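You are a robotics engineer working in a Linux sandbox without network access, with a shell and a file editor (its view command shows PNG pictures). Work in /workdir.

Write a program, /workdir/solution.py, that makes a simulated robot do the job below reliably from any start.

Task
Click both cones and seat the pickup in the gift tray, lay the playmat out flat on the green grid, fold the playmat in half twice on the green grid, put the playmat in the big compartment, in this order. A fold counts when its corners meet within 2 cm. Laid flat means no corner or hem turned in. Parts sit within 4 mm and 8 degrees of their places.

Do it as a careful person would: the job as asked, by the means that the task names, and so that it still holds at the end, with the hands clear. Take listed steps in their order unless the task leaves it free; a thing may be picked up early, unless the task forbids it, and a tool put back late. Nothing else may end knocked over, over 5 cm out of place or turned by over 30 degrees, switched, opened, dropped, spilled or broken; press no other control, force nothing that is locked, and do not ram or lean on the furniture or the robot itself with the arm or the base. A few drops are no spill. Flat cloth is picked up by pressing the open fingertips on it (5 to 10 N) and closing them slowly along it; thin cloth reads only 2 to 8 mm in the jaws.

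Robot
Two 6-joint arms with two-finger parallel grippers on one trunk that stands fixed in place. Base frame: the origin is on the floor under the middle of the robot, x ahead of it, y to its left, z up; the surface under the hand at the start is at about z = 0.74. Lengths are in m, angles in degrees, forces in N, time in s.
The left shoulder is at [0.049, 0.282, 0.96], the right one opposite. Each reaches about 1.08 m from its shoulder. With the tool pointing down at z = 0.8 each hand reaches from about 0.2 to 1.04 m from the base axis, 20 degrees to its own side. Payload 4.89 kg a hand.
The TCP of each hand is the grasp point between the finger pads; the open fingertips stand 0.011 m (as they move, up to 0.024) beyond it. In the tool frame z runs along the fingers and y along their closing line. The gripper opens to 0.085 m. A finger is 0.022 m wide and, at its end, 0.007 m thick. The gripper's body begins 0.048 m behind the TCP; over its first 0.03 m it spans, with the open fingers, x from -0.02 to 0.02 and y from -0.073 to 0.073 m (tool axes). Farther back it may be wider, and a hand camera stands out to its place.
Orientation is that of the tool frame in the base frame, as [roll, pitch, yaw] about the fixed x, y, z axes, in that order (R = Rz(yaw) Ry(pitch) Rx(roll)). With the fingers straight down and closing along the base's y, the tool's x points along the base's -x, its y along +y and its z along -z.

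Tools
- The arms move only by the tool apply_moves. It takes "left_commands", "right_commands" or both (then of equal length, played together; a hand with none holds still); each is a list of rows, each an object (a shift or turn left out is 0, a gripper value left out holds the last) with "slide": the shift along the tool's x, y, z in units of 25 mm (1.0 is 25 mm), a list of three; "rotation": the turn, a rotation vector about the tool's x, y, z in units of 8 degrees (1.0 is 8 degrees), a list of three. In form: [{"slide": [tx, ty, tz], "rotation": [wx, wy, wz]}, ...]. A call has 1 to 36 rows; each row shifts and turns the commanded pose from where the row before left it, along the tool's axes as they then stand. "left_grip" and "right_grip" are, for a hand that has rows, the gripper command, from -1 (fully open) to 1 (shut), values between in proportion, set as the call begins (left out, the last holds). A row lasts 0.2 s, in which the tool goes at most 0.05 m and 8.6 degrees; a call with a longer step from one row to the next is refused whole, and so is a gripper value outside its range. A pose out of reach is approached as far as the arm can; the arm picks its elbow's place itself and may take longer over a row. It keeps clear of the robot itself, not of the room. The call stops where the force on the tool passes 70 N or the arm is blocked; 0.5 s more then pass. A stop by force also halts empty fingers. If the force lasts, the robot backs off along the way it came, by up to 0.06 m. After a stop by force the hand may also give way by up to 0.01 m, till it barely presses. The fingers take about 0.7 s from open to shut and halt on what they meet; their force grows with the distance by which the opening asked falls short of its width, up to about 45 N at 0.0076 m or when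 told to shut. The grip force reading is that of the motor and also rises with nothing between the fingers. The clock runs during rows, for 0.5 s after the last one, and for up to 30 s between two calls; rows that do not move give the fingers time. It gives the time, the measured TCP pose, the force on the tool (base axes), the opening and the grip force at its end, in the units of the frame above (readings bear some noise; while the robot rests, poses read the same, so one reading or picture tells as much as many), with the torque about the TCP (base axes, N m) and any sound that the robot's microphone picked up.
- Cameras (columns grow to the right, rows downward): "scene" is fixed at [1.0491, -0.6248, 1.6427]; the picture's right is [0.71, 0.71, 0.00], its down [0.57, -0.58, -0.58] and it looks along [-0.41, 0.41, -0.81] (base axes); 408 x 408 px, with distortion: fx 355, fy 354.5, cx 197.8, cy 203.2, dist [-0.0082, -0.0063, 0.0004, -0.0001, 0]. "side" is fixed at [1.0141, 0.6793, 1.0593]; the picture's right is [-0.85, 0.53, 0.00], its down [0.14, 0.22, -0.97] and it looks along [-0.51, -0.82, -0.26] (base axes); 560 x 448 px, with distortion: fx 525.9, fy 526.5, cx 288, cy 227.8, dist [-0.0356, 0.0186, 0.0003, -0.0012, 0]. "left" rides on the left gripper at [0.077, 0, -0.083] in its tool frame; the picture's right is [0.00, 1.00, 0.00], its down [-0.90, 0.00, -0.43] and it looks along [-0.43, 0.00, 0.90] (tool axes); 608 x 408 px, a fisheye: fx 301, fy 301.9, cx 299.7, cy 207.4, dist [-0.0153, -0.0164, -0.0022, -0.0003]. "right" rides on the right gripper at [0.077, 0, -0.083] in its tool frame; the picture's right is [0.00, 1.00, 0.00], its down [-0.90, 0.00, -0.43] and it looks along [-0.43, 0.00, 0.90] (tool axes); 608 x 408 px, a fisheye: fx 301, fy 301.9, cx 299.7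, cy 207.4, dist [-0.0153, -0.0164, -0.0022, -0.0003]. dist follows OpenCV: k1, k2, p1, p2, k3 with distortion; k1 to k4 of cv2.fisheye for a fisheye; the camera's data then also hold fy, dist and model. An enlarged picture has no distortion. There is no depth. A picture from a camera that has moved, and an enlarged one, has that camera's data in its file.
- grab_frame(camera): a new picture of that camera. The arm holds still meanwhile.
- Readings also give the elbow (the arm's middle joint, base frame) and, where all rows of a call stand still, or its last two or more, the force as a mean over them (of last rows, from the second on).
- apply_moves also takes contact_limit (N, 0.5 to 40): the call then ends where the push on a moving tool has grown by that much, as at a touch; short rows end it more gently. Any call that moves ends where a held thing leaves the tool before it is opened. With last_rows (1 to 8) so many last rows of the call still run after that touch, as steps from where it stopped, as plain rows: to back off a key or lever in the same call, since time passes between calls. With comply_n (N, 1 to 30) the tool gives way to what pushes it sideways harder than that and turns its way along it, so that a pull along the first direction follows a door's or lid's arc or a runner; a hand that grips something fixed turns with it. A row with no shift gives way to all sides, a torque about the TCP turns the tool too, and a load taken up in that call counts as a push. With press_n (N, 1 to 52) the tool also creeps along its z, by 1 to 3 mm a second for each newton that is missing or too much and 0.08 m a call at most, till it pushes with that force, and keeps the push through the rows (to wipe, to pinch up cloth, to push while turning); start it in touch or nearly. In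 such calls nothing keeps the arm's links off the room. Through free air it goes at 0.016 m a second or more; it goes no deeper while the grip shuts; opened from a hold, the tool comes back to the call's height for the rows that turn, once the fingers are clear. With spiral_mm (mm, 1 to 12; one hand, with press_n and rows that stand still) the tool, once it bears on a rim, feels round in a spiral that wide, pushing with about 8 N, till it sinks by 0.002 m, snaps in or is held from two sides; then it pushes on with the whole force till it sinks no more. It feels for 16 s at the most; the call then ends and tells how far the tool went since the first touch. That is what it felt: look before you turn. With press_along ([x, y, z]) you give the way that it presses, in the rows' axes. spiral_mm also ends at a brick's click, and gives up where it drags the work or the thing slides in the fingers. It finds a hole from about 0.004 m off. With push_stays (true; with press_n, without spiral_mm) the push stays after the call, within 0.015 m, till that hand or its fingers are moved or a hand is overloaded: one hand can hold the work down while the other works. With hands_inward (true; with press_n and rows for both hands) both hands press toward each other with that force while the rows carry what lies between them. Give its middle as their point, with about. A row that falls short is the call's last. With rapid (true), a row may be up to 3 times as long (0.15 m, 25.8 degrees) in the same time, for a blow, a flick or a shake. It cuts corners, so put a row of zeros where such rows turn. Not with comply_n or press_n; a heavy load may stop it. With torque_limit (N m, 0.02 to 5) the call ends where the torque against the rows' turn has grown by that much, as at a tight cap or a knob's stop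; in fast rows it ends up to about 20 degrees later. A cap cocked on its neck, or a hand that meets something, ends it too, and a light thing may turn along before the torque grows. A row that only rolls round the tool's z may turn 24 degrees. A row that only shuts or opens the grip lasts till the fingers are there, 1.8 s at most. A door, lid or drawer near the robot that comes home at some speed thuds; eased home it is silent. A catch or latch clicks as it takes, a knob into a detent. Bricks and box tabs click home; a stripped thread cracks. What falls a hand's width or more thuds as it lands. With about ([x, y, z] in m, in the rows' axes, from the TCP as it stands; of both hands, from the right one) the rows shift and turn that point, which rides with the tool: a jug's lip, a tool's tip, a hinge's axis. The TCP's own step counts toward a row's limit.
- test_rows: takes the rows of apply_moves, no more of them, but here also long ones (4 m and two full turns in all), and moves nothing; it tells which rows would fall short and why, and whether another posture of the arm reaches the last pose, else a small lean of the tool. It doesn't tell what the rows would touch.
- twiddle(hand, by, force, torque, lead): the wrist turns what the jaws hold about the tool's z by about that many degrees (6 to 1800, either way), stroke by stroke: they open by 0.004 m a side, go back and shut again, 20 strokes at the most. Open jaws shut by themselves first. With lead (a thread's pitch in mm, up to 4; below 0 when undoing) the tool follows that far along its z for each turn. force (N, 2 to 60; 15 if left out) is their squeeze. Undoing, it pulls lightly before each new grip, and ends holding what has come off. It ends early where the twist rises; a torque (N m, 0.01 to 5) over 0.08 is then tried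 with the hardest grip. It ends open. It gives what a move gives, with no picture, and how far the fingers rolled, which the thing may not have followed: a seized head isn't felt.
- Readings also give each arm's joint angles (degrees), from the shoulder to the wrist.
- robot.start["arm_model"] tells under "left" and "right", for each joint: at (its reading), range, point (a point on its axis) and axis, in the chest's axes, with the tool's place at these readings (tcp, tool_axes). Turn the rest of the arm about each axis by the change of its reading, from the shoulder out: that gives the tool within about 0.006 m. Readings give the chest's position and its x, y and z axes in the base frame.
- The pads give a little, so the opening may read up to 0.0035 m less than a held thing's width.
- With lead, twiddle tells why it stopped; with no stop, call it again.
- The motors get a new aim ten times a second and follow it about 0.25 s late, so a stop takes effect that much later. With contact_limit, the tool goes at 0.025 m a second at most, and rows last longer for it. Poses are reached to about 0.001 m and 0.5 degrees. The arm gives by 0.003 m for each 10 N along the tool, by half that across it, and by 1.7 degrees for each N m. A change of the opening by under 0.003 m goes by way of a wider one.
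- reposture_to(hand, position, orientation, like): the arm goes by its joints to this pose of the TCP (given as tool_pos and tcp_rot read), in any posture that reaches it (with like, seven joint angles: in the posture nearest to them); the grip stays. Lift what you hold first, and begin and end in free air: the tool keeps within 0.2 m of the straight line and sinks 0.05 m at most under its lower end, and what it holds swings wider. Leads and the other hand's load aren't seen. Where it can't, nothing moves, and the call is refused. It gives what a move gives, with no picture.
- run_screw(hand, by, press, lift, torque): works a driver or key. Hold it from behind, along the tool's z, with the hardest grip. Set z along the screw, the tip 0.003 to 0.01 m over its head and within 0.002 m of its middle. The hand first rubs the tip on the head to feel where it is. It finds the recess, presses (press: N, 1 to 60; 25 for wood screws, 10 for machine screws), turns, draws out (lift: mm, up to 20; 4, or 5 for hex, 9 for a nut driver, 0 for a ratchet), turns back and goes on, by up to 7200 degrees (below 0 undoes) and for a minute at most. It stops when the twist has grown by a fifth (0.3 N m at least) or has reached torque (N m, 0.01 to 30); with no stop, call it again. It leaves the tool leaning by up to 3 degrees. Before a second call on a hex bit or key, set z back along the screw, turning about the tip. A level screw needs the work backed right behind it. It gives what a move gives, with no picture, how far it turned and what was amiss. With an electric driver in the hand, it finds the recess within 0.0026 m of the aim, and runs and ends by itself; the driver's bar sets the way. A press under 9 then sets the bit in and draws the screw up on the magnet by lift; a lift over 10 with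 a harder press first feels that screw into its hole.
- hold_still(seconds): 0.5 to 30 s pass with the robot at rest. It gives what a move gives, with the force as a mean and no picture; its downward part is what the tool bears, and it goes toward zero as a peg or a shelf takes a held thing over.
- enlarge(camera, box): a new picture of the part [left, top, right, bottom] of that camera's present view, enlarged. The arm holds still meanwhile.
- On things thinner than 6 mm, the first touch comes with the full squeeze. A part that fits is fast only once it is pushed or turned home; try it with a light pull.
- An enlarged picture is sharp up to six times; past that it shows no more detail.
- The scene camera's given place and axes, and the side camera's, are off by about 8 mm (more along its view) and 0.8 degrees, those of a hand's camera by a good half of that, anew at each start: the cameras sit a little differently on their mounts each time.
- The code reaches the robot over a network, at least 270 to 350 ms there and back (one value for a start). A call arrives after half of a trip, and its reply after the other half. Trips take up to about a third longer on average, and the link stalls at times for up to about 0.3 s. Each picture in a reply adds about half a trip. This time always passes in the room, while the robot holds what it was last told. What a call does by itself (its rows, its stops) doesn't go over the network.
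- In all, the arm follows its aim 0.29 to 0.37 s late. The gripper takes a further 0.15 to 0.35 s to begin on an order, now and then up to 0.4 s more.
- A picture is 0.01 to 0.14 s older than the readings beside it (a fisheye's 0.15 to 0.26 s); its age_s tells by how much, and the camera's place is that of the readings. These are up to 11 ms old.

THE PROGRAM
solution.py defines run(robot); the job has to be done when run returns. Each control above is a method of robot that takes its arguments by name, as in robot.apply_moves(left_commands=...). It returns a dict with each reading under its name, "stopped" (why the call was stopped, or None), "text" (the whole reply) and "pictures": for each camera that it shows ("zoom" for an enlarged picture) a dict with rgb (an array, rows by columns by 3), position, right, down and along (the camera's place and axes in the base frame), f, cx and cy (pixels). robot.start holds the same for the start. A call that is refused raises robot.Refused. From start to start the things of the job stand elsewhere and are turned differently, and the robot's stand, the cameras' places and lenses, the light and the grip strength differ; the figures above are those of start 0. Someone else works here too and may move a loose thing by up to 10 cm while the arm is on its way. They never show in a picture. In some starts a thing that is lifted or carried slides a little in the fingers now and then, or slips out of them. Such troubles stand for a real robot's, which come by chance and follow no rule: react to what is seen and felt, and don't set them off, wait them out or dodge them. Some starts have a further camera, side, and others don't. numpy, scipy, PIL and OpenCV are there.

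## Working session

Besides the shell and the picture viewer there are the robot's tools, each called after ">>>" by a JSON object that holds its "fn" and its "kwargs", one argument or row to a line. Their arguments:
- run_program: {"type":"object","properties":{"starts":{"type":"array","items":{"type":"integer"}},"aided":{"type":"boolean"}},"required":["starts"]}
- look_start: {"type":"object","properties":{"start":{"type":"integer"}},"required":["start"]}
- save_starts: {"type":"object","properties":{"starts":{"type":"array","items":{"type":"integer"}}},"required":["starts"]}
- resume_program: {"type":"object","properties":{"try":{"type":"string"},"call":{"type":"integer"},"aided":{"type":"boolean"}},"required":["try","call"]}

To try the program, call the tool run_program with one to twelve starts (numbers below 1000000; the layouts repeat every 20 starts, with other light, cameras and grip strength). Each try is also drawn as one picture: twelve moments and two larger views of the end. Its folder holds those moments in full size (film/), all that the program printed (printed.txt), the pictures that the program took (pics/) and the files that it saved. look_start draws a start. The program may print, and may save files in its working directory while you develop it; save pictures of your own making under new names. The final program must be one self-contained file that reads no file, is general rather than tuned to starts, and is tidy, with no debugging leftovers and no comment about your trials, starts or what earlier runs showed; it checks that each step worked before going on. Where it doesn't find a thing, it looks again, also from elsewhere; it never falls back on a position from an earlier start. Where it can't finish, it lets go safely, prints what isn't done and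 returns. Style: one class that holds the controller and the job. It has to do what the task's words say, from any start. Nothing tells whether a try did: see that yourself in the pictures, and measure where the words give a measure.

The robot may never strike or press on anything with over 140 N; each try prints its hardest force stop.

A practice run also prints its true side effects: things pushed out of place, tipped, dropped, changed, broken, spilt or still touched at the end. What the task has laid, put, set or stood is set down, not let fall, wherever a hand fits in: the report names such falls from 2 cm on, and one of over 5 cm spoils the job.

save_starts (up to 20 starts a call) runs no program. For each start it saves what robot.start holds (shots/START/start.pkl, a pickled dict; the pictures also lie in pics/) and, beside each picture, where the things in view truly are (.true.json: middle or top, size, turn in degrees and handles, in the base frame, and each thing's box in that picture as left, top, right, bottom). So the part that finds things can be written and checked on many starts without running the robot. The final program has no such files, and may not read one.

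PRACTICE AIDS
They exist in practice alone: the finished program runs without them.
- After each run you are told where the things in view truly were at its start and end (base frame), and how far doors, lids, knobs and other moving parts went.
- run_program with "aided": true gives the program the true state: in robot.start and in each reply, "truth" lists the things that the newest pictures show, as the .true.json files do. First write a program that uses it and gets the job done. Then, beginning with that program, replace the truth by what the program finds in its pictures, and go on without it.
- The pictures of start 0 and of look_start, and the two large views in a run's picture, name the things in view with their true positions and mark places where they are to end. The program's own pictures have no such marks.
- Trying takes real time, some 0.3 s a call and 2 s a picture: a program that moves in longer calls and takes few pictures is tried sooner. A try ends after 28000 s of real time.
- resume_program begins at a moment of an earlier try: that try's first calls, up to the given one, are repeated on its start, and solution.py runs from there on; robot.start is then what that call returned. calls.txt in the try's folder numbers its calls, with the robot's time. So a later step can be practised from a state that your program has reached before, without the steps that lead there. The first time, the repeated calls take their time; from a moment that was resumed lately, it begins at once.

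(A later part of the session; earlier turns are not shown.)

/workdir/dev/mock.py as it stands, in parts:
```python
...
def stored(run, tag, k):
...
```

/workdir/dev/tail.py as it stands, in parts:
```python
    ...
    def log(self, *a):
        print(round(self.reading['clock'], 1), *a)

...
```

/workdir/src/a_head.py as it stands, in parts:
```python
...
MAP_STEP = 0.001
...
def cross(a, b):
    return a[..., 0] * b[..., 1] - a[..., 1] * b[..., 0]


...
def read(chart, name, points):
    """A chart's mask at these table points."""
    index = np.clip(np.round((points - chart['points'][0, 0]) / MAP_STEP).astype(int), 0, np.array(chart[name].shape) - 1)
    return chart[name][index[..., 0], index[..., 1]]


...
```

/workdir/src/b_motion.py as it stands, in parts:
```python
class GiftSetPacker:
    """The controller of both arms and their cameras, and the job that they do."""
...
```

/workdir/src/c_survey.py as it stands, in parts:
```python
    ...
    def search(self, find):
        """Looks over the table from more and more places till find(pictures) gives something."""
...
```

View /workdir/view/a.png

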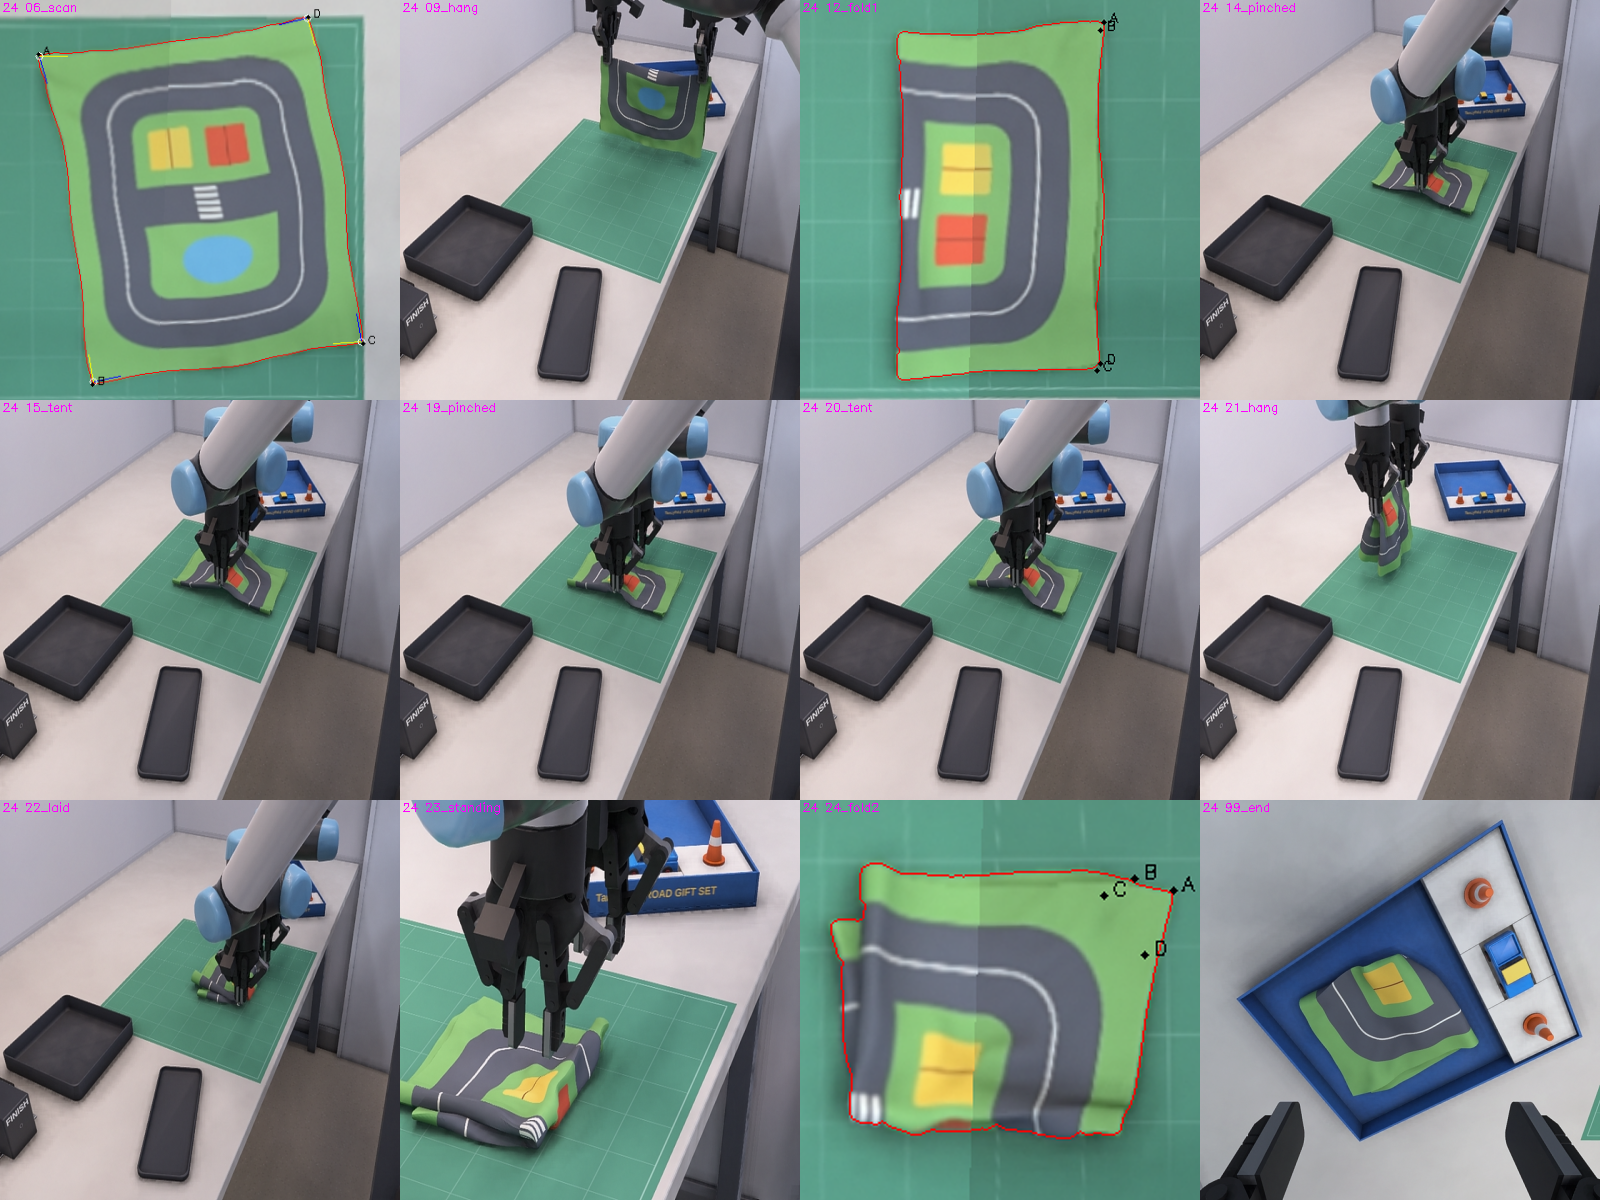

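```bash
cd /workdir && cat > dev/a51.py <<'E'
import re,sys,glob,ast,numpy as np
for d in sorted(glob.glob('runs/041_start*'))+sorted(glob.glob('runs/040_start*')):
    L=open(d+'/log.txt').read().split('\n')
    seq=[]
    for l in L:
        m=re.search(r'(\w+) TRUE (\[\[.*\]\]) (\S+)',l)
        if m: seq.append((m.group(1),np.array(ast.literal_eval(m.group(2)),float)))
    names=[n for n,_ in seq]
    if 'fold1' not in names or 'flat' not in names: continue
    i,k=names.index('flat'),names.index('fold1')
    f=seq[i][1]; n=np.linalg.norm
    out=f"{d[5:]} flat AC-BD {n(f[0]-f[2])-n(f[1]-f[3]):5.0f} AB-CD {n(f[0]-f[1])-n(f[2]-f[3]):4.0f}"
    for name,c in seq[i+1:k+1]:
        if name.endswith(('hang','laid','fold1')):
            u=(c[0]+c[1]-c[2]-c[3]); u/=n(u); v=np.cross([0,0,1],u)
            a,b=c[0]-c[1],c[3]-c[2]
            out+=f" | {name[-4:]} along {a@u:4.0f} {b@u:4.0f} side {a@v:4.0f} {b@v:4.0f} z {a[2]:3.0f} {b[2]:3.0f}"
    print(out)
E
python3 dev/a51.py; cat src/b_motion.py
```

```text
041_start20 flat AC-BD    20 AB-CD   -1 | hang along   11   11 side  -12   -8 z  -3   5 | laid along   11   10 side   -7    1 z   1   4 | old1 along   11   10 side   -7   -0 z   1   4
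041_start22 flat AC-BD    21 AB-CD   -6 | hang along   12   13 side  -13   -4 z  -3   1 | laid along   12   12 side   -7   -4 z   0   2 | old1 along   12   12 side   -7   -4 z   0   2
041_start23 flat AC-BD   -28 AB-CD   92 | hang along   -2    0 side  -10    4 z  -9  32 | laid along    2   -8 side    5  -33 z  -4   0 | old1 along    2   -8 side    4  -33 z  -4   0
041_start24 flat AC-BD     9 AB-CD    4 | hang along    5    3 side   -6   -6 z  -2   4 | laid along    7    6 side   -4   -4 z   2   2 | old1 along    7    6 side   -3   -3 z   1   2
041_start26 flat AC-BD    -4 AB-CD   -2 | hang along   19   12 side   -4  -14 z   0 -15 | laid along   17   14 side   -4  -19 z   0   2 | old1 along   17   14 side   -4  -16 z   0   3
041_start27 flat AC-BD    19 AB-CD   -6 | hang along   13   12 side   -9   -3 z  -1   3 | laid along   11    8 side   -6   -3 z   0   4 | old1 along   11    8 side   -6   -3 z   1   4
041_start28 flat AC-BD    13 AB-CD   -2 | hang along   10   10 side  -13   -4 z  -1   4 | laid along    8   12 side   -5   -3 z   4   3 | old1 along    8   11 side   -5   -2 z   3   2
041_start29 flat AC-BD    -7 AB-CD   14 | hang along    9   -0 side  -18  -32 z  -8   3 | laid along    7   -3 side   11   -6 z -13  -3 | old1 along    7   -2 side   10   -4 z -13  -3
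041_start33 flat AC-BD     8 AB-CD    0 | hang along   11    4 side  -21  -19 z   2  -1 | laid along    7    5 side   -5   -8 z   1   2 | old1 along    7    4 side   -5   -6 z   1   2
041_start36 flat AC-BD    11 AB-CD   -8 | hang along    7    3 side   -5   -1 z  -4   2 | laid along    7    2 side   -9   -2 z   2   2 | old1 along    7    2 side   -9   -2 z   2   2
041_start38 flat AC-BD    20 AB-CD    1 | hang along   12   12 side  -10    2 z  -2   2 | laid along    8   10 side  -18   -0 z   1   3 | old1 along    8   10 side  -14   -0 z   1   3
041_start39 flat AC-BD    19 AB-CD   -2 | hang along   16   23 side   -7   -7 z   3  -9 | laid along   15   20 side   -9  -14 z   0   4 | old1 along   15   21 side   -7  -14 z   0   4
040_start22 flat AC-BD    28 AB-CD   -9 | hang along   37   23 side  -16  -11 z  26  -1 | laid along   34   25 side   25   -4 z   0  -3 | old1 along   34   25 side   25   -3 z   0  -4
040_start23 flat AC-BD    -5 AB-CD   -3 | hang along   21   16 side   -2  -16 z  31  -2 | laid along   21   18 side   29   -3 z   0   3 | old1 along   21   18 side   28   -3 z   0   3
040_start24 flat AC-BD   -14 AB-CD  -24 | hang along    9    0 side  -16   -9 z   4   1 | laid along   15    1 side   -9   -2 z   6   1 | old1 along   15    1 side   -9   -2 z   6   1
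040_start26 flat AC-BD    22 AB-CD   -5 | hang along   17    4 side   -9  -17 z  -2   1 | laid along   24    7 side  -19   -3 z   1   4 | old1 along   24    7 side  -19   -2 z   1   4
040_start27 flat AC-BD    11 AB-CD  -26 | hang along  -17   11 side  -40  -18 z   8   0 | laid along  -24   10 side    2   -2 z  27   1 | old1 along  -29   10 side    2   -3 z  25   1
040_start29 flat AC-BD    27 AB-CD   -7 | hang along   17   14 side  -17   -6 z -10   0 | laid along   21    9 side  -21   -3 z   0   0 | old1 along   22    9 side  -20   -4 z   0   0
040_start33 flat AC-BD    23 AB-CD   -4 | hang along   31   24 side  -16  -19 z  28   0 | laid along   28   24 side   23   -4 z   2   5 | old1 along   28   24 side   23   -4 z   2   6
040_start36 flat AC-BD    71 AB-CD    2 | hang along   11   43 side   -6   -7 z  -9   7 | laid along    6   56 side   -9    5 z   0  -6 | old1 along    5   56 side   -9    8 z   0  -6
040_start38 flat AC-BD    35 AB-CD   -4 | hang along   26   32 side  -11   -6 z  25   8 | laid along   25   38 side   25   -5 z   0 -10 | old1 along   25   38 side   25   -4 z   0 -10
040_start39 flat AC-BD     2 AB-CD  -12 | hang along   21   10 side  -21   -2 z  16   2 | laid along   13   10 side    5   -6 z   5   0 | old1 along   19   11 side   11   -5 z   3   0
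class GiftSetPacker:
    """The controller of both arms and their cameras, and the job that they do."""

    def __init__(self, robot):
        self.robot = robot
        self.reading = robot.start
        self.mount = {hand: np.zeros(6) for hand in HANDS}
        self.gain = {hand: np.ones(3) for hand in HANDS}
        self.camera = {}
        chest = np.array(robot.start['chest position'])
        self.base = {hand: chest + robot.start['arm_model'][hand]['point'][0] for hand in HANDS}
        self.aim = {hand: self.measured(hand) for hand in HANDS}
        self.slipped = False
        self.grid = None
        self.tray = None
        self.loose = {}
        self.seated = []
        self.room = None
        self.clutter = None

    # ------------------------------------------------------------------ arms

    def measured(self, hand):
        turn = Rotation.from_euler('xyz', self.reading[hand + '_tcp_rot'], degrees=True)
        now = pose_of(self.reading[hand + '_tool_pos'], turn)
        now[3] = self.easiest_yaw(hand, now) + wrap(now[3] - self.easiest_yaw(hand, now))
        return now

    def width(self, hand):
        return self.reading[hand + '_gripper_width']

    def wrist(self, hand, p):
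        """Where the wrist's middle joint is at this pose, and the level direction of the arm's plane."""
        fingers = attitude(p).apply([0, 0, 1])
        flange = p[:3] - 0.242 * fingers
        span = flange - self.base[hand]
        ahead = np.append(heading(bearing(span) + SIDE[hand] * math.degrees(math.asin(min(0.134 / norm(span[:2]), 1)))), 0)
        link = np.cross(fingers, [-ahead[1], ahead[0], 0])
        return flange - 0.1 * link / norm(link), ahead

    def slack(self, hand, p):
        """How much farther the arm could stretch at this pose (below 0: out of reach)."""
        joint, ahead = self.wrist(hand, p)
        span = joint - self.base[hand]
        return 0.812 - math.hypot(span @ ahead, span[2])

    def easiest_yaw(self, hand, p):
        return bearing(p[:2] - self.base[hand][:2]) + 10 * SIDE[hand]

    def can_turn(self, hand, p):
        return abs(p[3] - self.easiest_yaw(hand, p)) < 160

    def eased(self, hand, p):
        """The pose with the fingers leaning, about their tips, away from the arm's base as far as the reach needs."""
        for lean in range(0, 41, 2):
            eased = leaning(p, bearing(p[:2] - self.base[hand][:2]), lean)
            if self.slack(hand, eased) > 0.012:
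                break
        return eased

    def within_reach(self, hand, p):
        """The pose drawn toward the arm's base as far as the reach needs."""
        p = p.copy()
        while self.slack(hand, p) < 0.01:
            p[:2] += 0.02 * (self.base[hand][:2] - p[:2])
        return p

    def clearance(self, poses):
        """The gap between the two hands and wrists at these poses (hand -> pose)."""
        balls = []
        for hand, p in poses.items():
            middles, radii = gripper_balls(p)
            joint, ahead = self.wrist(hand, p)
            outward = SIDE[hand] * np.array([-ahead[1], ahead[0], 0])
            links = [(joint + middles[-2]) / 2, joint - 0.02 * outward, joint + 0.04 * outward, joint + 0.1 * outward]
            balls.append((np.vstack([middles, links]), np.append(radii, [0.043] * 4)))
        (a, r), (b, s) = balls
        return (norm(a[:, None] - b) - r[:, None] - s).min()

    def margin(self, steps):
        """The least room, in reach and between the hands, over a list of poses (hand -> pose); below 0 they can't be taken."""
        room = [self.slack(hand, p) if self.can_turn(hand, p) else -1 for step in steps for hand, p in step.items()]
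        return min(room + [self.clearance(step) for step in steps if len(step) == 2])

    def send(self, paths, grips=None, **options):
        """Plays one call: paths holds for each hand the poses at which its rows end."""
        for hand, path in paths.items():
            rows = []
            for a, b in zip([self.aim[hand], *path], path):
                back = attitude(a).inv()
                rows.append({'slide': (back.apply(b[:3] - a[:3]) / 0.025).tolist(),
                             'rotation': ((back * attitude(b)).as_rotvec(degrees=True) / 8).round(9).tolist()})
            options[hand + '_commands'] = rows
            if grips and hand in grips:
                options[hand + '_grip'] = float(np.clip(1 - 2 * grips[hand] / OPEN, -1, 1))
        self.reading = self.robot.apply_moves(**options)
        arrived = not self.reading['stopped']
        self.slipped = not arrived and 'left the tool' in self.reading['stopped']
        if self.slipped:
            self.log('SLIP', self.reading['stopped'])
            self.reading = dict(self.robot.hold_still(seconds=0.8), stopped=self.reading['stopped'])
        for hand, path in paths.items():
            now = self.measured(hand)
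            lost = self.reading['stopped'] or 'press_n' in options or norm(now[:3] - path[-1][:3]) > 0.025
            self.aim[hand] = now if lost else path[-1]
            arrived = arrived and not lost
            if lost and not self.reading['stopped'] and 'press_n' not in options: self.say('SHORT %s' % path[-1].round(3), hand)
        return arrived

    def move(self, routes, speed=0.22, grips=None, settle=0, **options):
        """Takes the hands together through their waypoints (routes: hand -> poses); tells whether they got there."""
        paths = {hand: [] for hand in routes}
        here = {hand: self.aim[hand] for hand in routes}
        for leg in zip(*routes.values()):
            goal = dict(zip(routes, leg))
            change = [goal[hand] - here[hand] for hand in routes]
            count = max(math.ceil(max(norm(d[:3]) / (0.2 * speed), (abs(d[3]) + norm(d[4:])) / 8.4, 1e-6)) for d in change)
            for hand in routes:
                paths[hand] += list(np.linspace(here[hand], goal[hand], count + 1)[1:])
            here = goal
        paths = {hand: path + path[-1:] * settle for hand, path in paths.items()}
        for first in range(0, len(next(iter(paths.values()))), 36):
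            if not self.send({hand: path[first:first + 36] for hand, path in paths.items()}, grips, **options):
                return False
            grips = None
        if settle >= 2:
            self.aim.update({hand: self.measured(hand) for hand in routes})
        return True

    def follow(self, steps, **options):
        """Takes the hands through a list of poses (hand -> pose)."""
        return self.move({hand: [step[hand] for step in steps] for hand in steps[0]}, **options)

    def go(self, hand, *route, grip=None, **options):
        return self.move({hand: route}, grips=None if grip is None else {hand: grip}, **options)

    def home_in(self, hand, goal):
        """A short, exact move: goes on till the measured place is within half a millimetre of the goal."""
        for _ in range(3):
            self.go(hand, goal, speed=0.06, settle=2)
            if norm(self.measured(hand)[:2] - goal[:2]) < 0.0005:
                break

    def heard(self, sound):
        return any(line.startswith('heard') and sound in line for line in self.reading['text'].splitlines())

    def raised(self, hand, by):
        return self.aim[hand] + [0, 0, by, 0, 0, 0]

    def rest(self, hands, rows=1, grip=None, **options):
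        grips = None if grip is None else dict.fromkeys(hands, grip)
        return self.send({hand: [self.aim[hand]] * rows for hand in hands}, grips, **options)

    def route(self, hand, goal, height=TRAVEL):
        """Waypoints to a goal: up to a safe height, across and down."""
        up, over = self.aim[hand].copy(), goal.copy()
        up[2], over[2] = max(up[2], height), max(over[2], height)
        return [up, over, goal]

    def travel(self, goals, height=TRAVEL, **options):
        """Takes hands over all things to their goals (hand -> pose); a lone hand first has the other make way."""
        if len(goals) == 1:
            self.make_way(*next(iter(goals.items())))
        for _ in range(3):
            if self.move({hand: self.route(hand, goal, height) for hand, goal in goals.items()}, **options) or self.slipped:
                return
        require(False, 'an arm could not get where it had to go')

    def parking(self, hand):
        return pose((0.42, 0.50 * SIDE[hand]), TABLE + 0.28)

    def make_way(self, hand, goal):
        other = 'left' if hand == 'right' else 'right'
        farthest = min(SIDE[hand] * goal[1], SIDE[hand] * self.aim[hand][1])
        if SIDE[hand] * self.aim[other][1] > farthest - 0.36:
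            aside = self.parking(other)
            aside[1] = SIDE[other] * max(0.50, 0.38 - farthest)
            self.go(other, *self.route(other, aside))

    def feel_down(self, hand, depth, force=3.0, speed=0.02):
        """Lowers the hand by depth at the most; tells whether it touched something on the way."""
        self.go(hand, self.raised(hand, -depth), speed=speed, contact_limit=force)
        return bool(self.reading['stopped'])

    # --------------------------------------------------------------- cameras

    def mounted(self, pic, mount):
        """The picture with its camera's place corrected by a shift and turn in the camera's own axes."""
        return dict(pic, position=pic['given_position'] + pic['given_axes'] @ mount[:3],
                    axes=pic['given_axes'] @ Rotation.from_rotvec(mount[3:]).as_matrix())

    def develop(self, hand, raw):
        rgb = np.clip(raw['rgb'] * (self.gain[hand] / 255), 0, 1).astype(np.float32)
        fisheye = raw.get('model') == 'fisheye'
        pic = {'hand': hand, 'rgb': rgb,
               'hsv': cv2.cvtColor(cv2.GaussianBlur(rgb, (0, 0), 0.7), cv2.COLOR_RGB2HSV),
               'given_position': np.array(raw['position'], float),
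               'given_axes': Rotation.from_matrix(np.stack([raw['right'], raw['down'], raw['along']], 1)).as_matrix(),
               'focus': np.array([raw['f'], raw.get('fy', raw['f'])]), 'centre': np.array([raw['cx'], raw['cy']]),
               'dist': np.array(raw['dist']) if fisheye else None}
        pic = self.mounted(pic, self.mount[hand])
        pic['hidden'] = self.hidden(hand, pic)
        return pic

    def hidden(self, hand, pic):
        """The pixels in which the gripper, or the edge of the view, may hide something."""
        mask = np.ones(pic['rgb'].shape[:2], bool)
        mask[2:-2, 2:-2] = False
        if pic['dist'] is not None:
            v, u = np.indices(mask.shape)
            mask[np.hypot(u - pic['centre'][0], v - pic['centre'][1]) > 0.96 * pic['focus'][0]] = True
        now = self.measured(hand)
        for piece in gripper_blocks(self.width(hand)):
            points = np.vstack([piece + (other - piece) * share for other in piece for share in (0, 0.25, 0.5)])
            mask |= silhouette(pic, now[:3] + attitude(now).apply(points))
        return grown(mask, 4)

    def look(self, hand):
        return self.develop(hand, self.robot.grab_frame(camera=hand)['pictures'][hand])

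    def zoom(self, hand, point, radius):
        """An enlarged picture of what lies within radius of a point."""
        now, view = self.measured(hand), self.mounted(self.camera[hand], self.mount[hand])
        view.update(position=now[:3] + attitude(now).apply(view['position']), axes=attitude(now).as_matrix() @ view['axes'])
        half = float(np.clip(view['focus'][0] * radius / norm(point - view['position']), 40, 170))
        u, v = np.clip(project(view, point), half, view['size'] - half)
        reply = self.robot.enlarge(camera=hand, box=[int(u - half), int(v - half), int(u + half), int(v + half)])
        return self.develop(hand, reply['pictures']['zoom'])

    def set_up_cameras(self):
        """Notes how each camera rides on its hand, and sets its colour gains so that the table top comes out grey."""
        table = at_height(lattice(np.array([0.75, 0, 0]), (0.5, 1.6), 0.005), TABLE)
        for hand in HANDS:
            pic = self.develop(hand, self.robot.start['pictures'][hand])
            rgb = sample(pic, pic['rgb'], table)[sample(pic, pic['hidden'], table) == 0]
            white = np.median(rgb[rgb.min(1) >= np.percentile(rgb.min(1), 75)], 0)
            self.gain[hand] = white.min() / white
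            back = attitude(self.aim[hand]).inv()
            self.camera[hand] = {'given_position': back.apply(pic['given_position'] - self.aim[hand][:3]),
                                 'given_axes': back.as_matrix() @ pic['given_axes'], 'size': np.array(pic['rgb'].shape[1::-1]),
                                 **{key: pic[key] for key in ('focus', 'centre', 'dist')}}
        return [self.develop(hand, self.robot.start['pictures'][hand]) for hand in HANDS]
```

```bash
cd /workdir && cat dev/off.py dev/mock.py; sed -n 1,175p src/a_head.py
```

```text
import sys,json,pickle,time,glob
sys.path.insert(0,'dev'); from mont import mont
exec(''.join(open(f).read() for f in sorted(glob.glob('src/[a-y]_*.py'))))
np.set_printoptions(suppress=True, linewidth=200)
GiftSetPacker.log=lambda s,*a: print(*a)
GiftSetPacker.say=lambda s,*a: None
def load(run,n):
    d=pickle.load(open(f'runs/{run}/p{n:03d}.pkl','rb'))
    j=GiftSetPacker.__new__(GiftSetPacker); vars(j).update(d['state']); j.reading=d['reading']
    return j,j.develop(d['hand'],d['raw'])
def bgr(p): return (p['rgb'][...,::-1]*255).astype(np.uint8).copy()
def edge(im,m,c): im[m&~shrunk(m,1)]=c
"""Dry run of cloth code: kinematic robot, stored charts."""
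import sys, re, time, pickle, os
os.makedirs('/tmp/mock', exist_ok=True)
src = open('/workdir/solution.py').read()
exec(src)
PEEK = False
def stored(run, tag, k):
    m = list(re.finditer(r'pic (\d+) ' + tag, open(f'/workdir/runs/{run}/log.txt').read()))[k]
    n = int(m.group(1)); pics = []
    for i in (n - 1, n):
        d = pickle.load(open(f'/workdir/runs/{run}/p{i:03d}.pkl', 'rb'))
        j = GiftSetPacker.__new__(GiftSetPacker); vars(j).update(d['state']); j.reading = d['reading']
        pics.append(_dev(j, d['hand'], d['raw']))
    if getattr(j, 'clutter', None) is None: j.clutter = np.zeros((661, 701), bool)
    return j, j.chart(pics, TABLE + 0.002)
class Mock:
    Refused = RuntimeError
    def __init__(self, j):
        self.n = 0; self.r = dict(j.reading)
        self.p = {h: (j.aim[h][:3].copy(), attitude(j.aim[h])) for h in HANDS}
    def apply_moves(self, **kw):
        self.n += 1
        for h in HANDS:
            rows = kw.get(h + '_commands')
            if not rows: continue
            assert len(rows) <= 36
            p, R = self.p[h]
            for row in rows:
                assert norm(np.array(row['slide'])) * 0.025 <= 0.05 and norm(np.array(row['rotation'])) * 8 <= 8.6, row
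                p = p + R.apply(np.array(row['slide']) * 0.025); R = R * Rotation.from_rotvec(np.array(row['rotation']) * 8, degrees=True)
            stop = None
            self.p[h] = p, R
            self.r[h + '_tool_pos'] = p.tolist(); self.r[h + '_tcp_rot'] = R.as_euler('xyz', degrees=True).tolist()
            if h + '_grip' in kw: self.r[h + '_gripper_width'] = max((1 - kw[h + '_grip']) / 2 * OPEN, 0.0025)
        self.r.update(clock=self.r['clock'] + 0.2 * len(rows or kw.get('left_commands')) + 0.9, stopped=None, text='')
        return dict(self.r)
def mocked(j):
    j.robot = Mock(j); return j
os.chdir('/tmp/mock')
"""Packs the road gift set: cones and pickup into the gift tray, then the playmat, laid flat and folded twice.

Hand poses are vectors [x, y, z, yaw, tilt_x, tilt_y]: fingers down, turned by yaw about the vertical and then
tilted by the rotation vector (tilt_x, tilt_y, 0).  At yaw 0 the jaws close along y and the camera looks ahead.
"""
import itertools
import math

import cv2
import numpy as np
from scipy import ndimage
from scipy.optimize import least_squares
from scipy.spatial.transform import Rotation

HANDS = ('left', 'right')
SIDE = {'left': 1, 'right': -1}
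TABLE = 0.74
TRAVEL = TABLE + 0.14
OPEN = 0.085

GRID = np.array([0.42, 0.46])
GRID_CELLS = (8, 9)
TRAY = np.array([0.24, 0.31])
TRAY_RIM = 0.035
TRAY_WALL = 0.003
INSERT_TOP = TABLE + 0.030
INSERT_Y = -0.1135
INSERT_DEPTH = 0.077
PEG_X = 0.0778
PEG_HEIGHT = 0.011
POCKET = np.array([0.070, 0.036])
POCKET_DEPTH = 0.008
COMPARTMENT = np.array([0.234, 0.227])
COMPARTMENT_Y = 0.038
TRAY_FLOOR = 0.004

MAT = np.array([0.355, 0.297])
LAYER = 0.002
MAP_STEP = 0.001

SHUT_TIP = 0.024
PINCH = 0.044           # Opening with which cloth is pinched up.
PINCH_DEPTH = 0.020     # From the hem to the middle of the pinch, so that the outer finger stands just off the cloth.
PINCH_INSET = 0.024     # From a corner along the hem to the middle of the pinch.
HEM_LEAD = 0.026        # How far ahead of the fingertips a pinched hem comes to lie.
HANG = 0.385            # Height from which the mat hangs free.

# Hue range (degrees), least saturation and least value of each colour.
COLOURS = {
    'orange': (9, 36, 0.42, 0.22),
    'shaded orange': (2, 36, 0.33, 0.06),
    'yellow': (38, 75, 0.28, 0.28),
    'lime': (75, 132, 0.17, 0.15),
    'road': (190, 275, 0.07, 0.18),
    'teal': (138, 180, 0.20, 0.18),
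    'blue': (195, 235, 0.42, 0.15),
    'bluish': (200, 232, 0.20, 0.30),
}


def ring(radius, z, count=48):
    a = np.linspace(0, 2 * math.pi, count, endpoint=False)
    return np.stack([radius * np.cos(a), radius * np.sin(a), np.full(count, z)], 1)


def block(xs, ys, zs):
    return np.array(list(itertools.product(xs, ys, zs)), float)


# Points whose convex hull is the outline of a thing, in its own frame (origin under its middle).
CONE = np.vstack([ring(0.0129, 0.0005), ring(0.0129, 0.003), ring(0.0035, 0.039)])
CONE_TAPER = 0.31
ROOF = block((-0.0054, 0.0106), (-0.0121, 0.0121), (0.0268,))
PICKUP = np.vstack([block((-0.0321, 0.0321), (-0.0137, 0.0137), (0.006, 0.013)),
                    block((-0.0319, -0.008), (-0.0129, 0.0129), (0.0215,)), ROOF])
SHAPE = {'cone': CONE, 'pickup': PICKUP}
TRAY_BOX = block((-TRAY[0] / 2, TRAY[0] / 2), (-TRAY[1] / 2, TRAY[1] / 2), (0.0, TRAY_RIM))


def toppled(points, turn, tip):
    """A model turned about the vertical, tipped toward its +x and laid on the ground with its middle over the origin."""
    points = Rotation.from_euler('zy', [turn, tip], degrees=True).apply(points)
    return points - [*(points.min(0) + points.max(0))[:2] / 2, points[:, 2].min()]


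FALLEN = {'cone': [toppled(CONE, 0, 104.6)],
          'pickup': [toppled(PICKUP, *way) for way in ((90, 90), (-90, 90), (90, 180), (0, 90), (180, 90))]}


def heading(degrees):
    return np.array([math.cos(math.radians(degrees)), math.sin(math.radians(degrees))])


def bearing(vector):
    return math.degrees(math.atan2(vector[1], vector[0]))


def turned(points, degrees):
    c, s = heading(degrees)
    return np.asarray(points, float) @ np.array([[c, s], [-s, c]])


def wrap(degrees, period=360):
    return (degrees + period / 2) % period - period / 2


def norm(vector):
    return np.linalg.norm(vector, axis=-1)


def cross(a, b):
    return a[..., 0] * b[..., 1] - a[..., 1] * b[..., 0]


def rectangle(frame, size):
    """Corners, counter-clockwise, of a rectangle whose middle and turn are frame = (x, y, yaw)."""
    return frame[:2] + turned(np.array([[-1, -1], [1, -1], [1, 1], [-1, 1]]) * np.asarray(size) / 2, frame[2])


def outside(frame, size, points):
    """How far points lie outside such a rectangle (below 0 inside it)."""
    d = np.abs(turned(np.asarray(points)[..., :2] - frame[:2], -frame[2])) - np.asarray(size) / 2
    return norm(np.maximum(d, 0)) + np.minimum(d.max(-1), 0)


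def spin(yaw):
    return Rotation.from_euler('z', yaw, degrees=True)


def pose(xy, z, yaw=0.0, tilt=(0.0, 0.0)):
    return np.array([xy[0], xy[1], z, yaw, tilt[0], tilt[1]], float)


def attitude(p):
    return Rotation.from_rotvec([p[4], p[5], 0], degrees=True) * Rotation.from_euler('yz', [180, p[3]], degrees=True)


def pose_of(position, turn):
    fingers = turn.apply([0, 0, 1])
    axis = np.cross([0, 0, -1], fingers)
    tilt = axis / max(norm(axis), 1e-9) * math.degrees(math.atan2(norm(axis), -fingers[2]))
    upright = Rotation.from_rotvec(-tilt, degrees=True) * turn
    return np.array([*position, bearing(upright.apply([-1, 0, 0])), *tilt[:2]])


def leaning(p, way, degrees):
    """An upright pose leant about its shut fingertips, so that the fingers point toward a compass direction."""
    x, y = heading(way)
    leant = p + [0, 0, 0, 0, degrees * y, -degrees * x]
    leant[:3] += attitude(p).apply([0, 0, SHUT_TIP]) - attitude(leant).apply([0, 0, SHUT_TIP])
    return leant


def tip_length(width):
    """How far the fingertips stand beyond the TCP at this opening."""
    return SHUT_TIP - 0.013 * (max(width - 0.01, 0) / 0.075) ** 2


def gripper_blocks(width):
    """Convex pieces, in the tool frame, that cover the gripper at this opening."""
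    tip, half = tip_length(width), width / 2
    pieces = [block((-0.02, 0.02), (-0.03, 0.03), (-0.048, -0.06))]
    for side in (-1, 1):
        pad = np.vstack([block((-0.0115, 0.0115), (half - 0.0005, half + 0.009), (tip + 0.0005,)),
                         block((-0.0115, 0.0115), (half - 0.0005, half + 0.016), (tip - 0.02, tip - 0.04))])
        links = np.vstack([block((-0.018, 0.018), (half, half + 0.02), (tip - 0.036,)),
                           block((-0.012, 0.012), (half + 0.034,), (tip - 0.04,)),
                           block((-0.018, 0.018), (0.008, 0.045), (-0.06,))])
        pieces += [pad * [1, side, 1], links * [1, side, 1]]
    return pieces


def gripper_balls(p):
    """Middles and radii of balls that cover the gripper, its camera and the wrist at this pose."""
    balls = np.array([(0, 0.02, 0.01, 0.012), (0, -0.02, 0.01, 0.012), (0, 0.038, -0.035, 0.024), (0, -0.038, -0.035, 0.024),
```

```bash
cd /workdir && cat > dev/t50.py <<'E'
exec(open('/workdir/dev/mock.py').read())
GiftSetPacker.log=lambda s,*a: None
ims=[]
for s in [20,22,23,24,26,27,28,29,33,36,38,39]:
    j,ch=stored(f'041_start{s}','fold1',0)
    out=[]
    for y in (-0.15,0,0.15):
        xs=j.grid[0]-0.21+np.arange(0.004,-0.03,-0.001)
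        prof=np.array([[ch['rgb'][tuple(np.round((np.array([x,j.grid[1]+y+dy])-ch['points'][0,0])/MAP_STEP).astype(int))].mean() for dy in np.arange(-0.01,0.01,0.002)] for x in xs]).mean(1)
        k=np.diff(prof).argmin()
        out.append(round((xs[k]-0.0005-j.grid[0])*1000,1))
    print(s,j.grid.round(4),out,(prof*100).round().astype(int)[::2].tolist())
    ims.append((ch['rgb'][::-1,::-1,::-1]*255).astype(np.uint8)[380:])
cv2.imwrite('/workdir/view/a.png',np.vstack([np.hstack(ims[i:i+2]) for i in (0,2,6)]))
E
python3 dev/t50.py; sed -n 175,323p src/a_head.py
```

```text
20 [ 0.6001 -0.0904  0.0421] [np.float64(-218.5), np.float64(-218.5), np.float64(-218.5)] [61, 65, 74, 80, 80, 79, 67, 50, 48, 48, 48, 49, 49, 49, 50, 51, 51]
22 [ 0.6007 -0.0902  0.1264] [np.float64(-218.5), np.float64(-225.5), np.float64(-212.5)] [54, 55, 73, 88, 71, 71, 58, 47, 47, 47, 47, 47, 48, 48, 49, 50, 50]
23 [0.7004 0.0097 0.0839] [np.float64(-218.5), np.float64(-217.5), np.float64(-217.5)] [58, 63, 85, 90, 90, 90, 73, 61, 62, 62, 63, 62, 63, 63, 63, 64, 65]
24 [0.5997 0.0098 0.1059] [np.float64(-216.5), np.float64(-218.5), np.float64(-212.5)] [52, 53, 71, 86, 74, 73, 60, 52, 53, 53, 54, 54, 54, 54, 54, 54, 54]
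26 [ 0.6493 -0.0403 -0.0996] [np.float64(-217.5), np.float64(-218.5), np.float64(-218.5)] [41, 50, 73, 78, 78, 72, 56, 38, 32, 32, 32, 33, 34, 35, 36, 38, 39]
27 [ 0.6506 -0.1401  0.1026] [np.float64(-217.5), np.float64(-219.5), np.float64(-218.5)] [40, 42, 59, 67, 67, 67, 59, 43, 41, 41, 41, 41, 42, 42, 43, 44, 45]
28 [ 0.5999 -0.0899  0.0934] [np.float64(-218.5), np.float64(-218.5), np.float64(-218.5)] [50, 50, 69, 97, 97, 97, 84, 68, 67, 68, 69, 69, 69, 69, 70, 70, 71]
29 [ 0.5496 -0.0402 -0.1525] [np.float64(-218.5), np.float64(-218.5), np.float64(-218.5)] [50, 62, 78, 83, 92, 86, 67, 48, 42, 42, 43, 44, 45, 47, 49, 51, 53]
33 [ 0.6001 -0.1397  0.1088] [np.float64(-218.5), np.float64(-218.5), np.float64(-218.5)] [51, 50, 65, 85, 82, 80, 68, 55, 56, 57, 57, 57, 57, 57, 58, 58, 58]
36 [0.6503 0.0095 0.1195] [np.float64(-218.5), np.float64(-219.5), np.float64(-218.5)] [50, 53, 69, 82, 75, 74, 65, 50, 46, 46, 46, 47, 47, 48, 48, 49, 50]
38 [ 0.5499 -0.0906  0.0666] [np.float64(-218.5), np.float64(-218.5), np.float64(-218.5)] [50, 56, 73, 82, 94, 94, 79, 58, 58, 58, 58, 59, 59, 60, 60, 61, 62]
39 [ 0.699  -0.0906 -0.0768] [np.float64(-218.5), np.float64(-238.5), np.float64(-218.5)] [65, 73, 91, 99, 100, 98, 84, 53, 51, 51, 51, 51, 50, 50, 51, 52, 54]
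    balls = np.array([(0, 0.02, 0.01, 0.012), (0, -0.02, 0.01, 0.012), (0, 0.038, -0.035, 0.024), (0, -0.038, -0.035, 0.024),
                      (0.08, 0, -0.09, 0.028), (-0.046, 0, -0.115, 0.022),
                      *[(0, 0, -back, 0.043) for back in (0.07, 0.11, 0.15, 0.19, 0.24, 0.27)]])
    return p[:3] + attitude(p).apply(balls[:, :3]), balls[:, 3]


def project(pic, points):
    x, y, z = np.moveaxis((np.asarray(points, float) - pic['position']) @ pic['axes'], -1, 0)
    if pic['dist'] is None:
        scale = 1 / np.maximum(z, 1e-6)
    else:
        r = np.hypot(x, y) + 1e-12
        angle = np.arctan2(r, z)
        scale = np.where(angle < 1.03, angle * np.polyval([*pic['dist'][::-1], 1], angle ** 2), 1e3) / r
    return np.stack([x, y], -1) * scale[..., None] * pic['focus'] + pic['centre']


def on_plane(pic, pixels, z=TABLE):
    """Where the rays of these pixels meet the level plane at height z."""
    xy = (np.asarray(pixels, float) - pic['centre']) / pic['focus']
    if pic['dist'] is not None:
        bent = angle = norm(xy) + 1e-12
        for _ in range(6):
            angle = bent / np.polyval([*pic['dist'][::-1], 1], angle ** 2)
        xy = xy * (np.tan(np.minimum(angle, 1.5)) / bent)[..., None]
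    rays = np.concatenate([xy, np.ones_like(xy[..., :1])], -1) @ pic['axes'].T
    return pic['position'][:2] + rays[..., :2] * ((z - pic['position'][2]) / np.minimum(rays[..., 2], -1e-3))[..., None]


def at_height(xy, z):
    xy = np.asarray(xy, float)
    return np.concatenate([xy[..., :2], np.full(xy.shape[:-1] + (1,), z)], -1)


def lattice(frame, size, step):
    """Table points that cover a rectangle, as an array [along its x, along its y, 2]."""
    u, v = (np.arange(-round(s / step / 2), round(s / step / 2) + 1) * step for s in size)
    return frame[:2] + turned(np.stack(np.meshgrid(u, v, indexing='ij'), -1), frame[2])


def sample(pic, image, points):
    uv = project(pic, points).astype(np.float32)
    return cv2.remap(image.astype(np.float32), uv[..., 0], uv[..., 1], cv2.INTER_LINEAR)


def colour(pic, name):
    low, high, saturation, value = COLOURS[name]
    h, s, v = np.moveaxis(pic['hsv'], -1, 0)
    return (h > low) & (h < high) & (s > saturation) & (v > value)


def disc(radius):
    return cv2.getStructuringElement(cv2.MORPH_ELLIPSE, (2 * int(radius) + 1,) * 2)


def grown(mask, radius):
    return cv2.dilate(mask.astype(np.uint8), disc(radius)) > 0


def shrunk(mask, radius):
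    return cv2.erode(mask.astype(np.uint8), disc(radius)) > 0


def cleaned(mask, radius):
    return grown(shrunk(mask, radius), radius)


def patches(mask, gap, least):
    """The parts of a mask that lie over gap pixels apart and have at least so many pixels, largest first."""
    labels, count = ndimage.label(grown(mask, gap / 2))
    sizes = np.bincount(labels[mask], minlength=count + 1)
    return [mask & (labels == k) for k in np.argsort(-sizes) if k and sizes[k] >= least]


def outline(mask):
    contours, _ = cv2.findContours(mask.astype(np.uint8), cv2.RETR_EXTERNAL, cv2.CHAIN_APPROX_NONE)
    return np.vstack([c[:, 0] for c in contours]).astype(float)


def read(chart, name, points):
    """A chart's mask at these table points."""
    index = np.clip(np.round((points - chart['points'][0, 0]) / MAP_STEP).astype(int), 0, np.array(chart[name].shape) - 1)
    return chart[name][index[..., 0], index[..., 1]]


def rim_of(chart, mask):
    """The outline of a patch of a chart, counter-clockwise, as table points one map step apart."""
    rim = chart['points'][0, 0] + outline(mask)[:, ::-1] * MAP_STEP
    if cross(rim, np.roll(rim, -1, 0)).sum() < 0:
        rim = rim[::-1]
    rim = ndimage.gaussian_filter1d(rim, 1.5, axis=0, mode='wrap')
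    run = np.append(0, np.cumsum(norm(np.diff(rim, axis=0))))
    return np.stack([np.interp(np.arange(0, run[-1], MAP_STEP), run, values) for values in rim.T], 1)


def silhouette(pic, points):
    mask = np.zeros(pic['rgb'].shape[:2], np.uint8)
    pixels = project(pic, points)
    pixels = pixels[np.abs(pixels).max(1) < 2e4]
    if len(pixels) > 2:
        cv2.fillConvexPoly(mask, cv2.convexHull(pixels.round().astype(np.int32)), 1)
    return mask > 0


def fit_outline(pic, shapes, place, turn, free, noise=0.0004):
    """Shifts and turns a model till its convex outlines match those of the masks in shapes = [(mask, points)].

    free lists the degrees of freedom: 0 to 2 shift along, 3 to 5 turn about, the model's own axes.
    Gives the place, the turn and the mean misfit in metres.
    """
    eye, level = pic['position'], place[2]
    ways = ring(1, 0, 72)[:, :2].T
    seen, clear = [], []
    for mask, _ in shapes:
        pixels = outline(mask)
        extents = on_plane(pic, pixels, level) @ ways
        u, v = pixels[extents.argmax(0)].astype(int).T
        seen.append(extents.max(0))
        clear.append(~pic['hidden'][v, u])
    clear = np.concatenate(clear)

    def moved(values):
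        step = np.zeros(6)
        step[list(free)] = values
        return place + turn.apply(step[:3]), turn * Rotation.from_rotvec(step[3:] * 20)

    def misfit(values):
        p, r = moved(values)
        rays = [r.apply(points) + p - eye for _, points in shapes]
        excess = np.concatenate([((eye[:2] + ray[:, :2] * ((level - eye[2]) / ray[:, 2:])) @ ways).max(0) - extent
                                 for ray, extent in zip(rays, seen)]) / noise
        return np.append(np.where(clear, excess, np.minimum(excess, 0)), values * 30)

    values = np.zeros(len(free))
    for loss in ('soft_l1', 'cauchy'):
        values = least_squares(misfit, values, loss=loss, x_scale=0.001, max_nfev=40).x
    errors = np.minimum(np.abs(misfit(values)[:len(clear)]), 15) * noise
    return *moved(values), errors.sum() / clear.sum() if clear.mean() > 0.3 else 1.0


def yaw_of(turn):
    return bearing(turn.apply([1, 0, 0]))


def require(condition, problem):
    if not condition:
        raise RuntimeError(problem)
```

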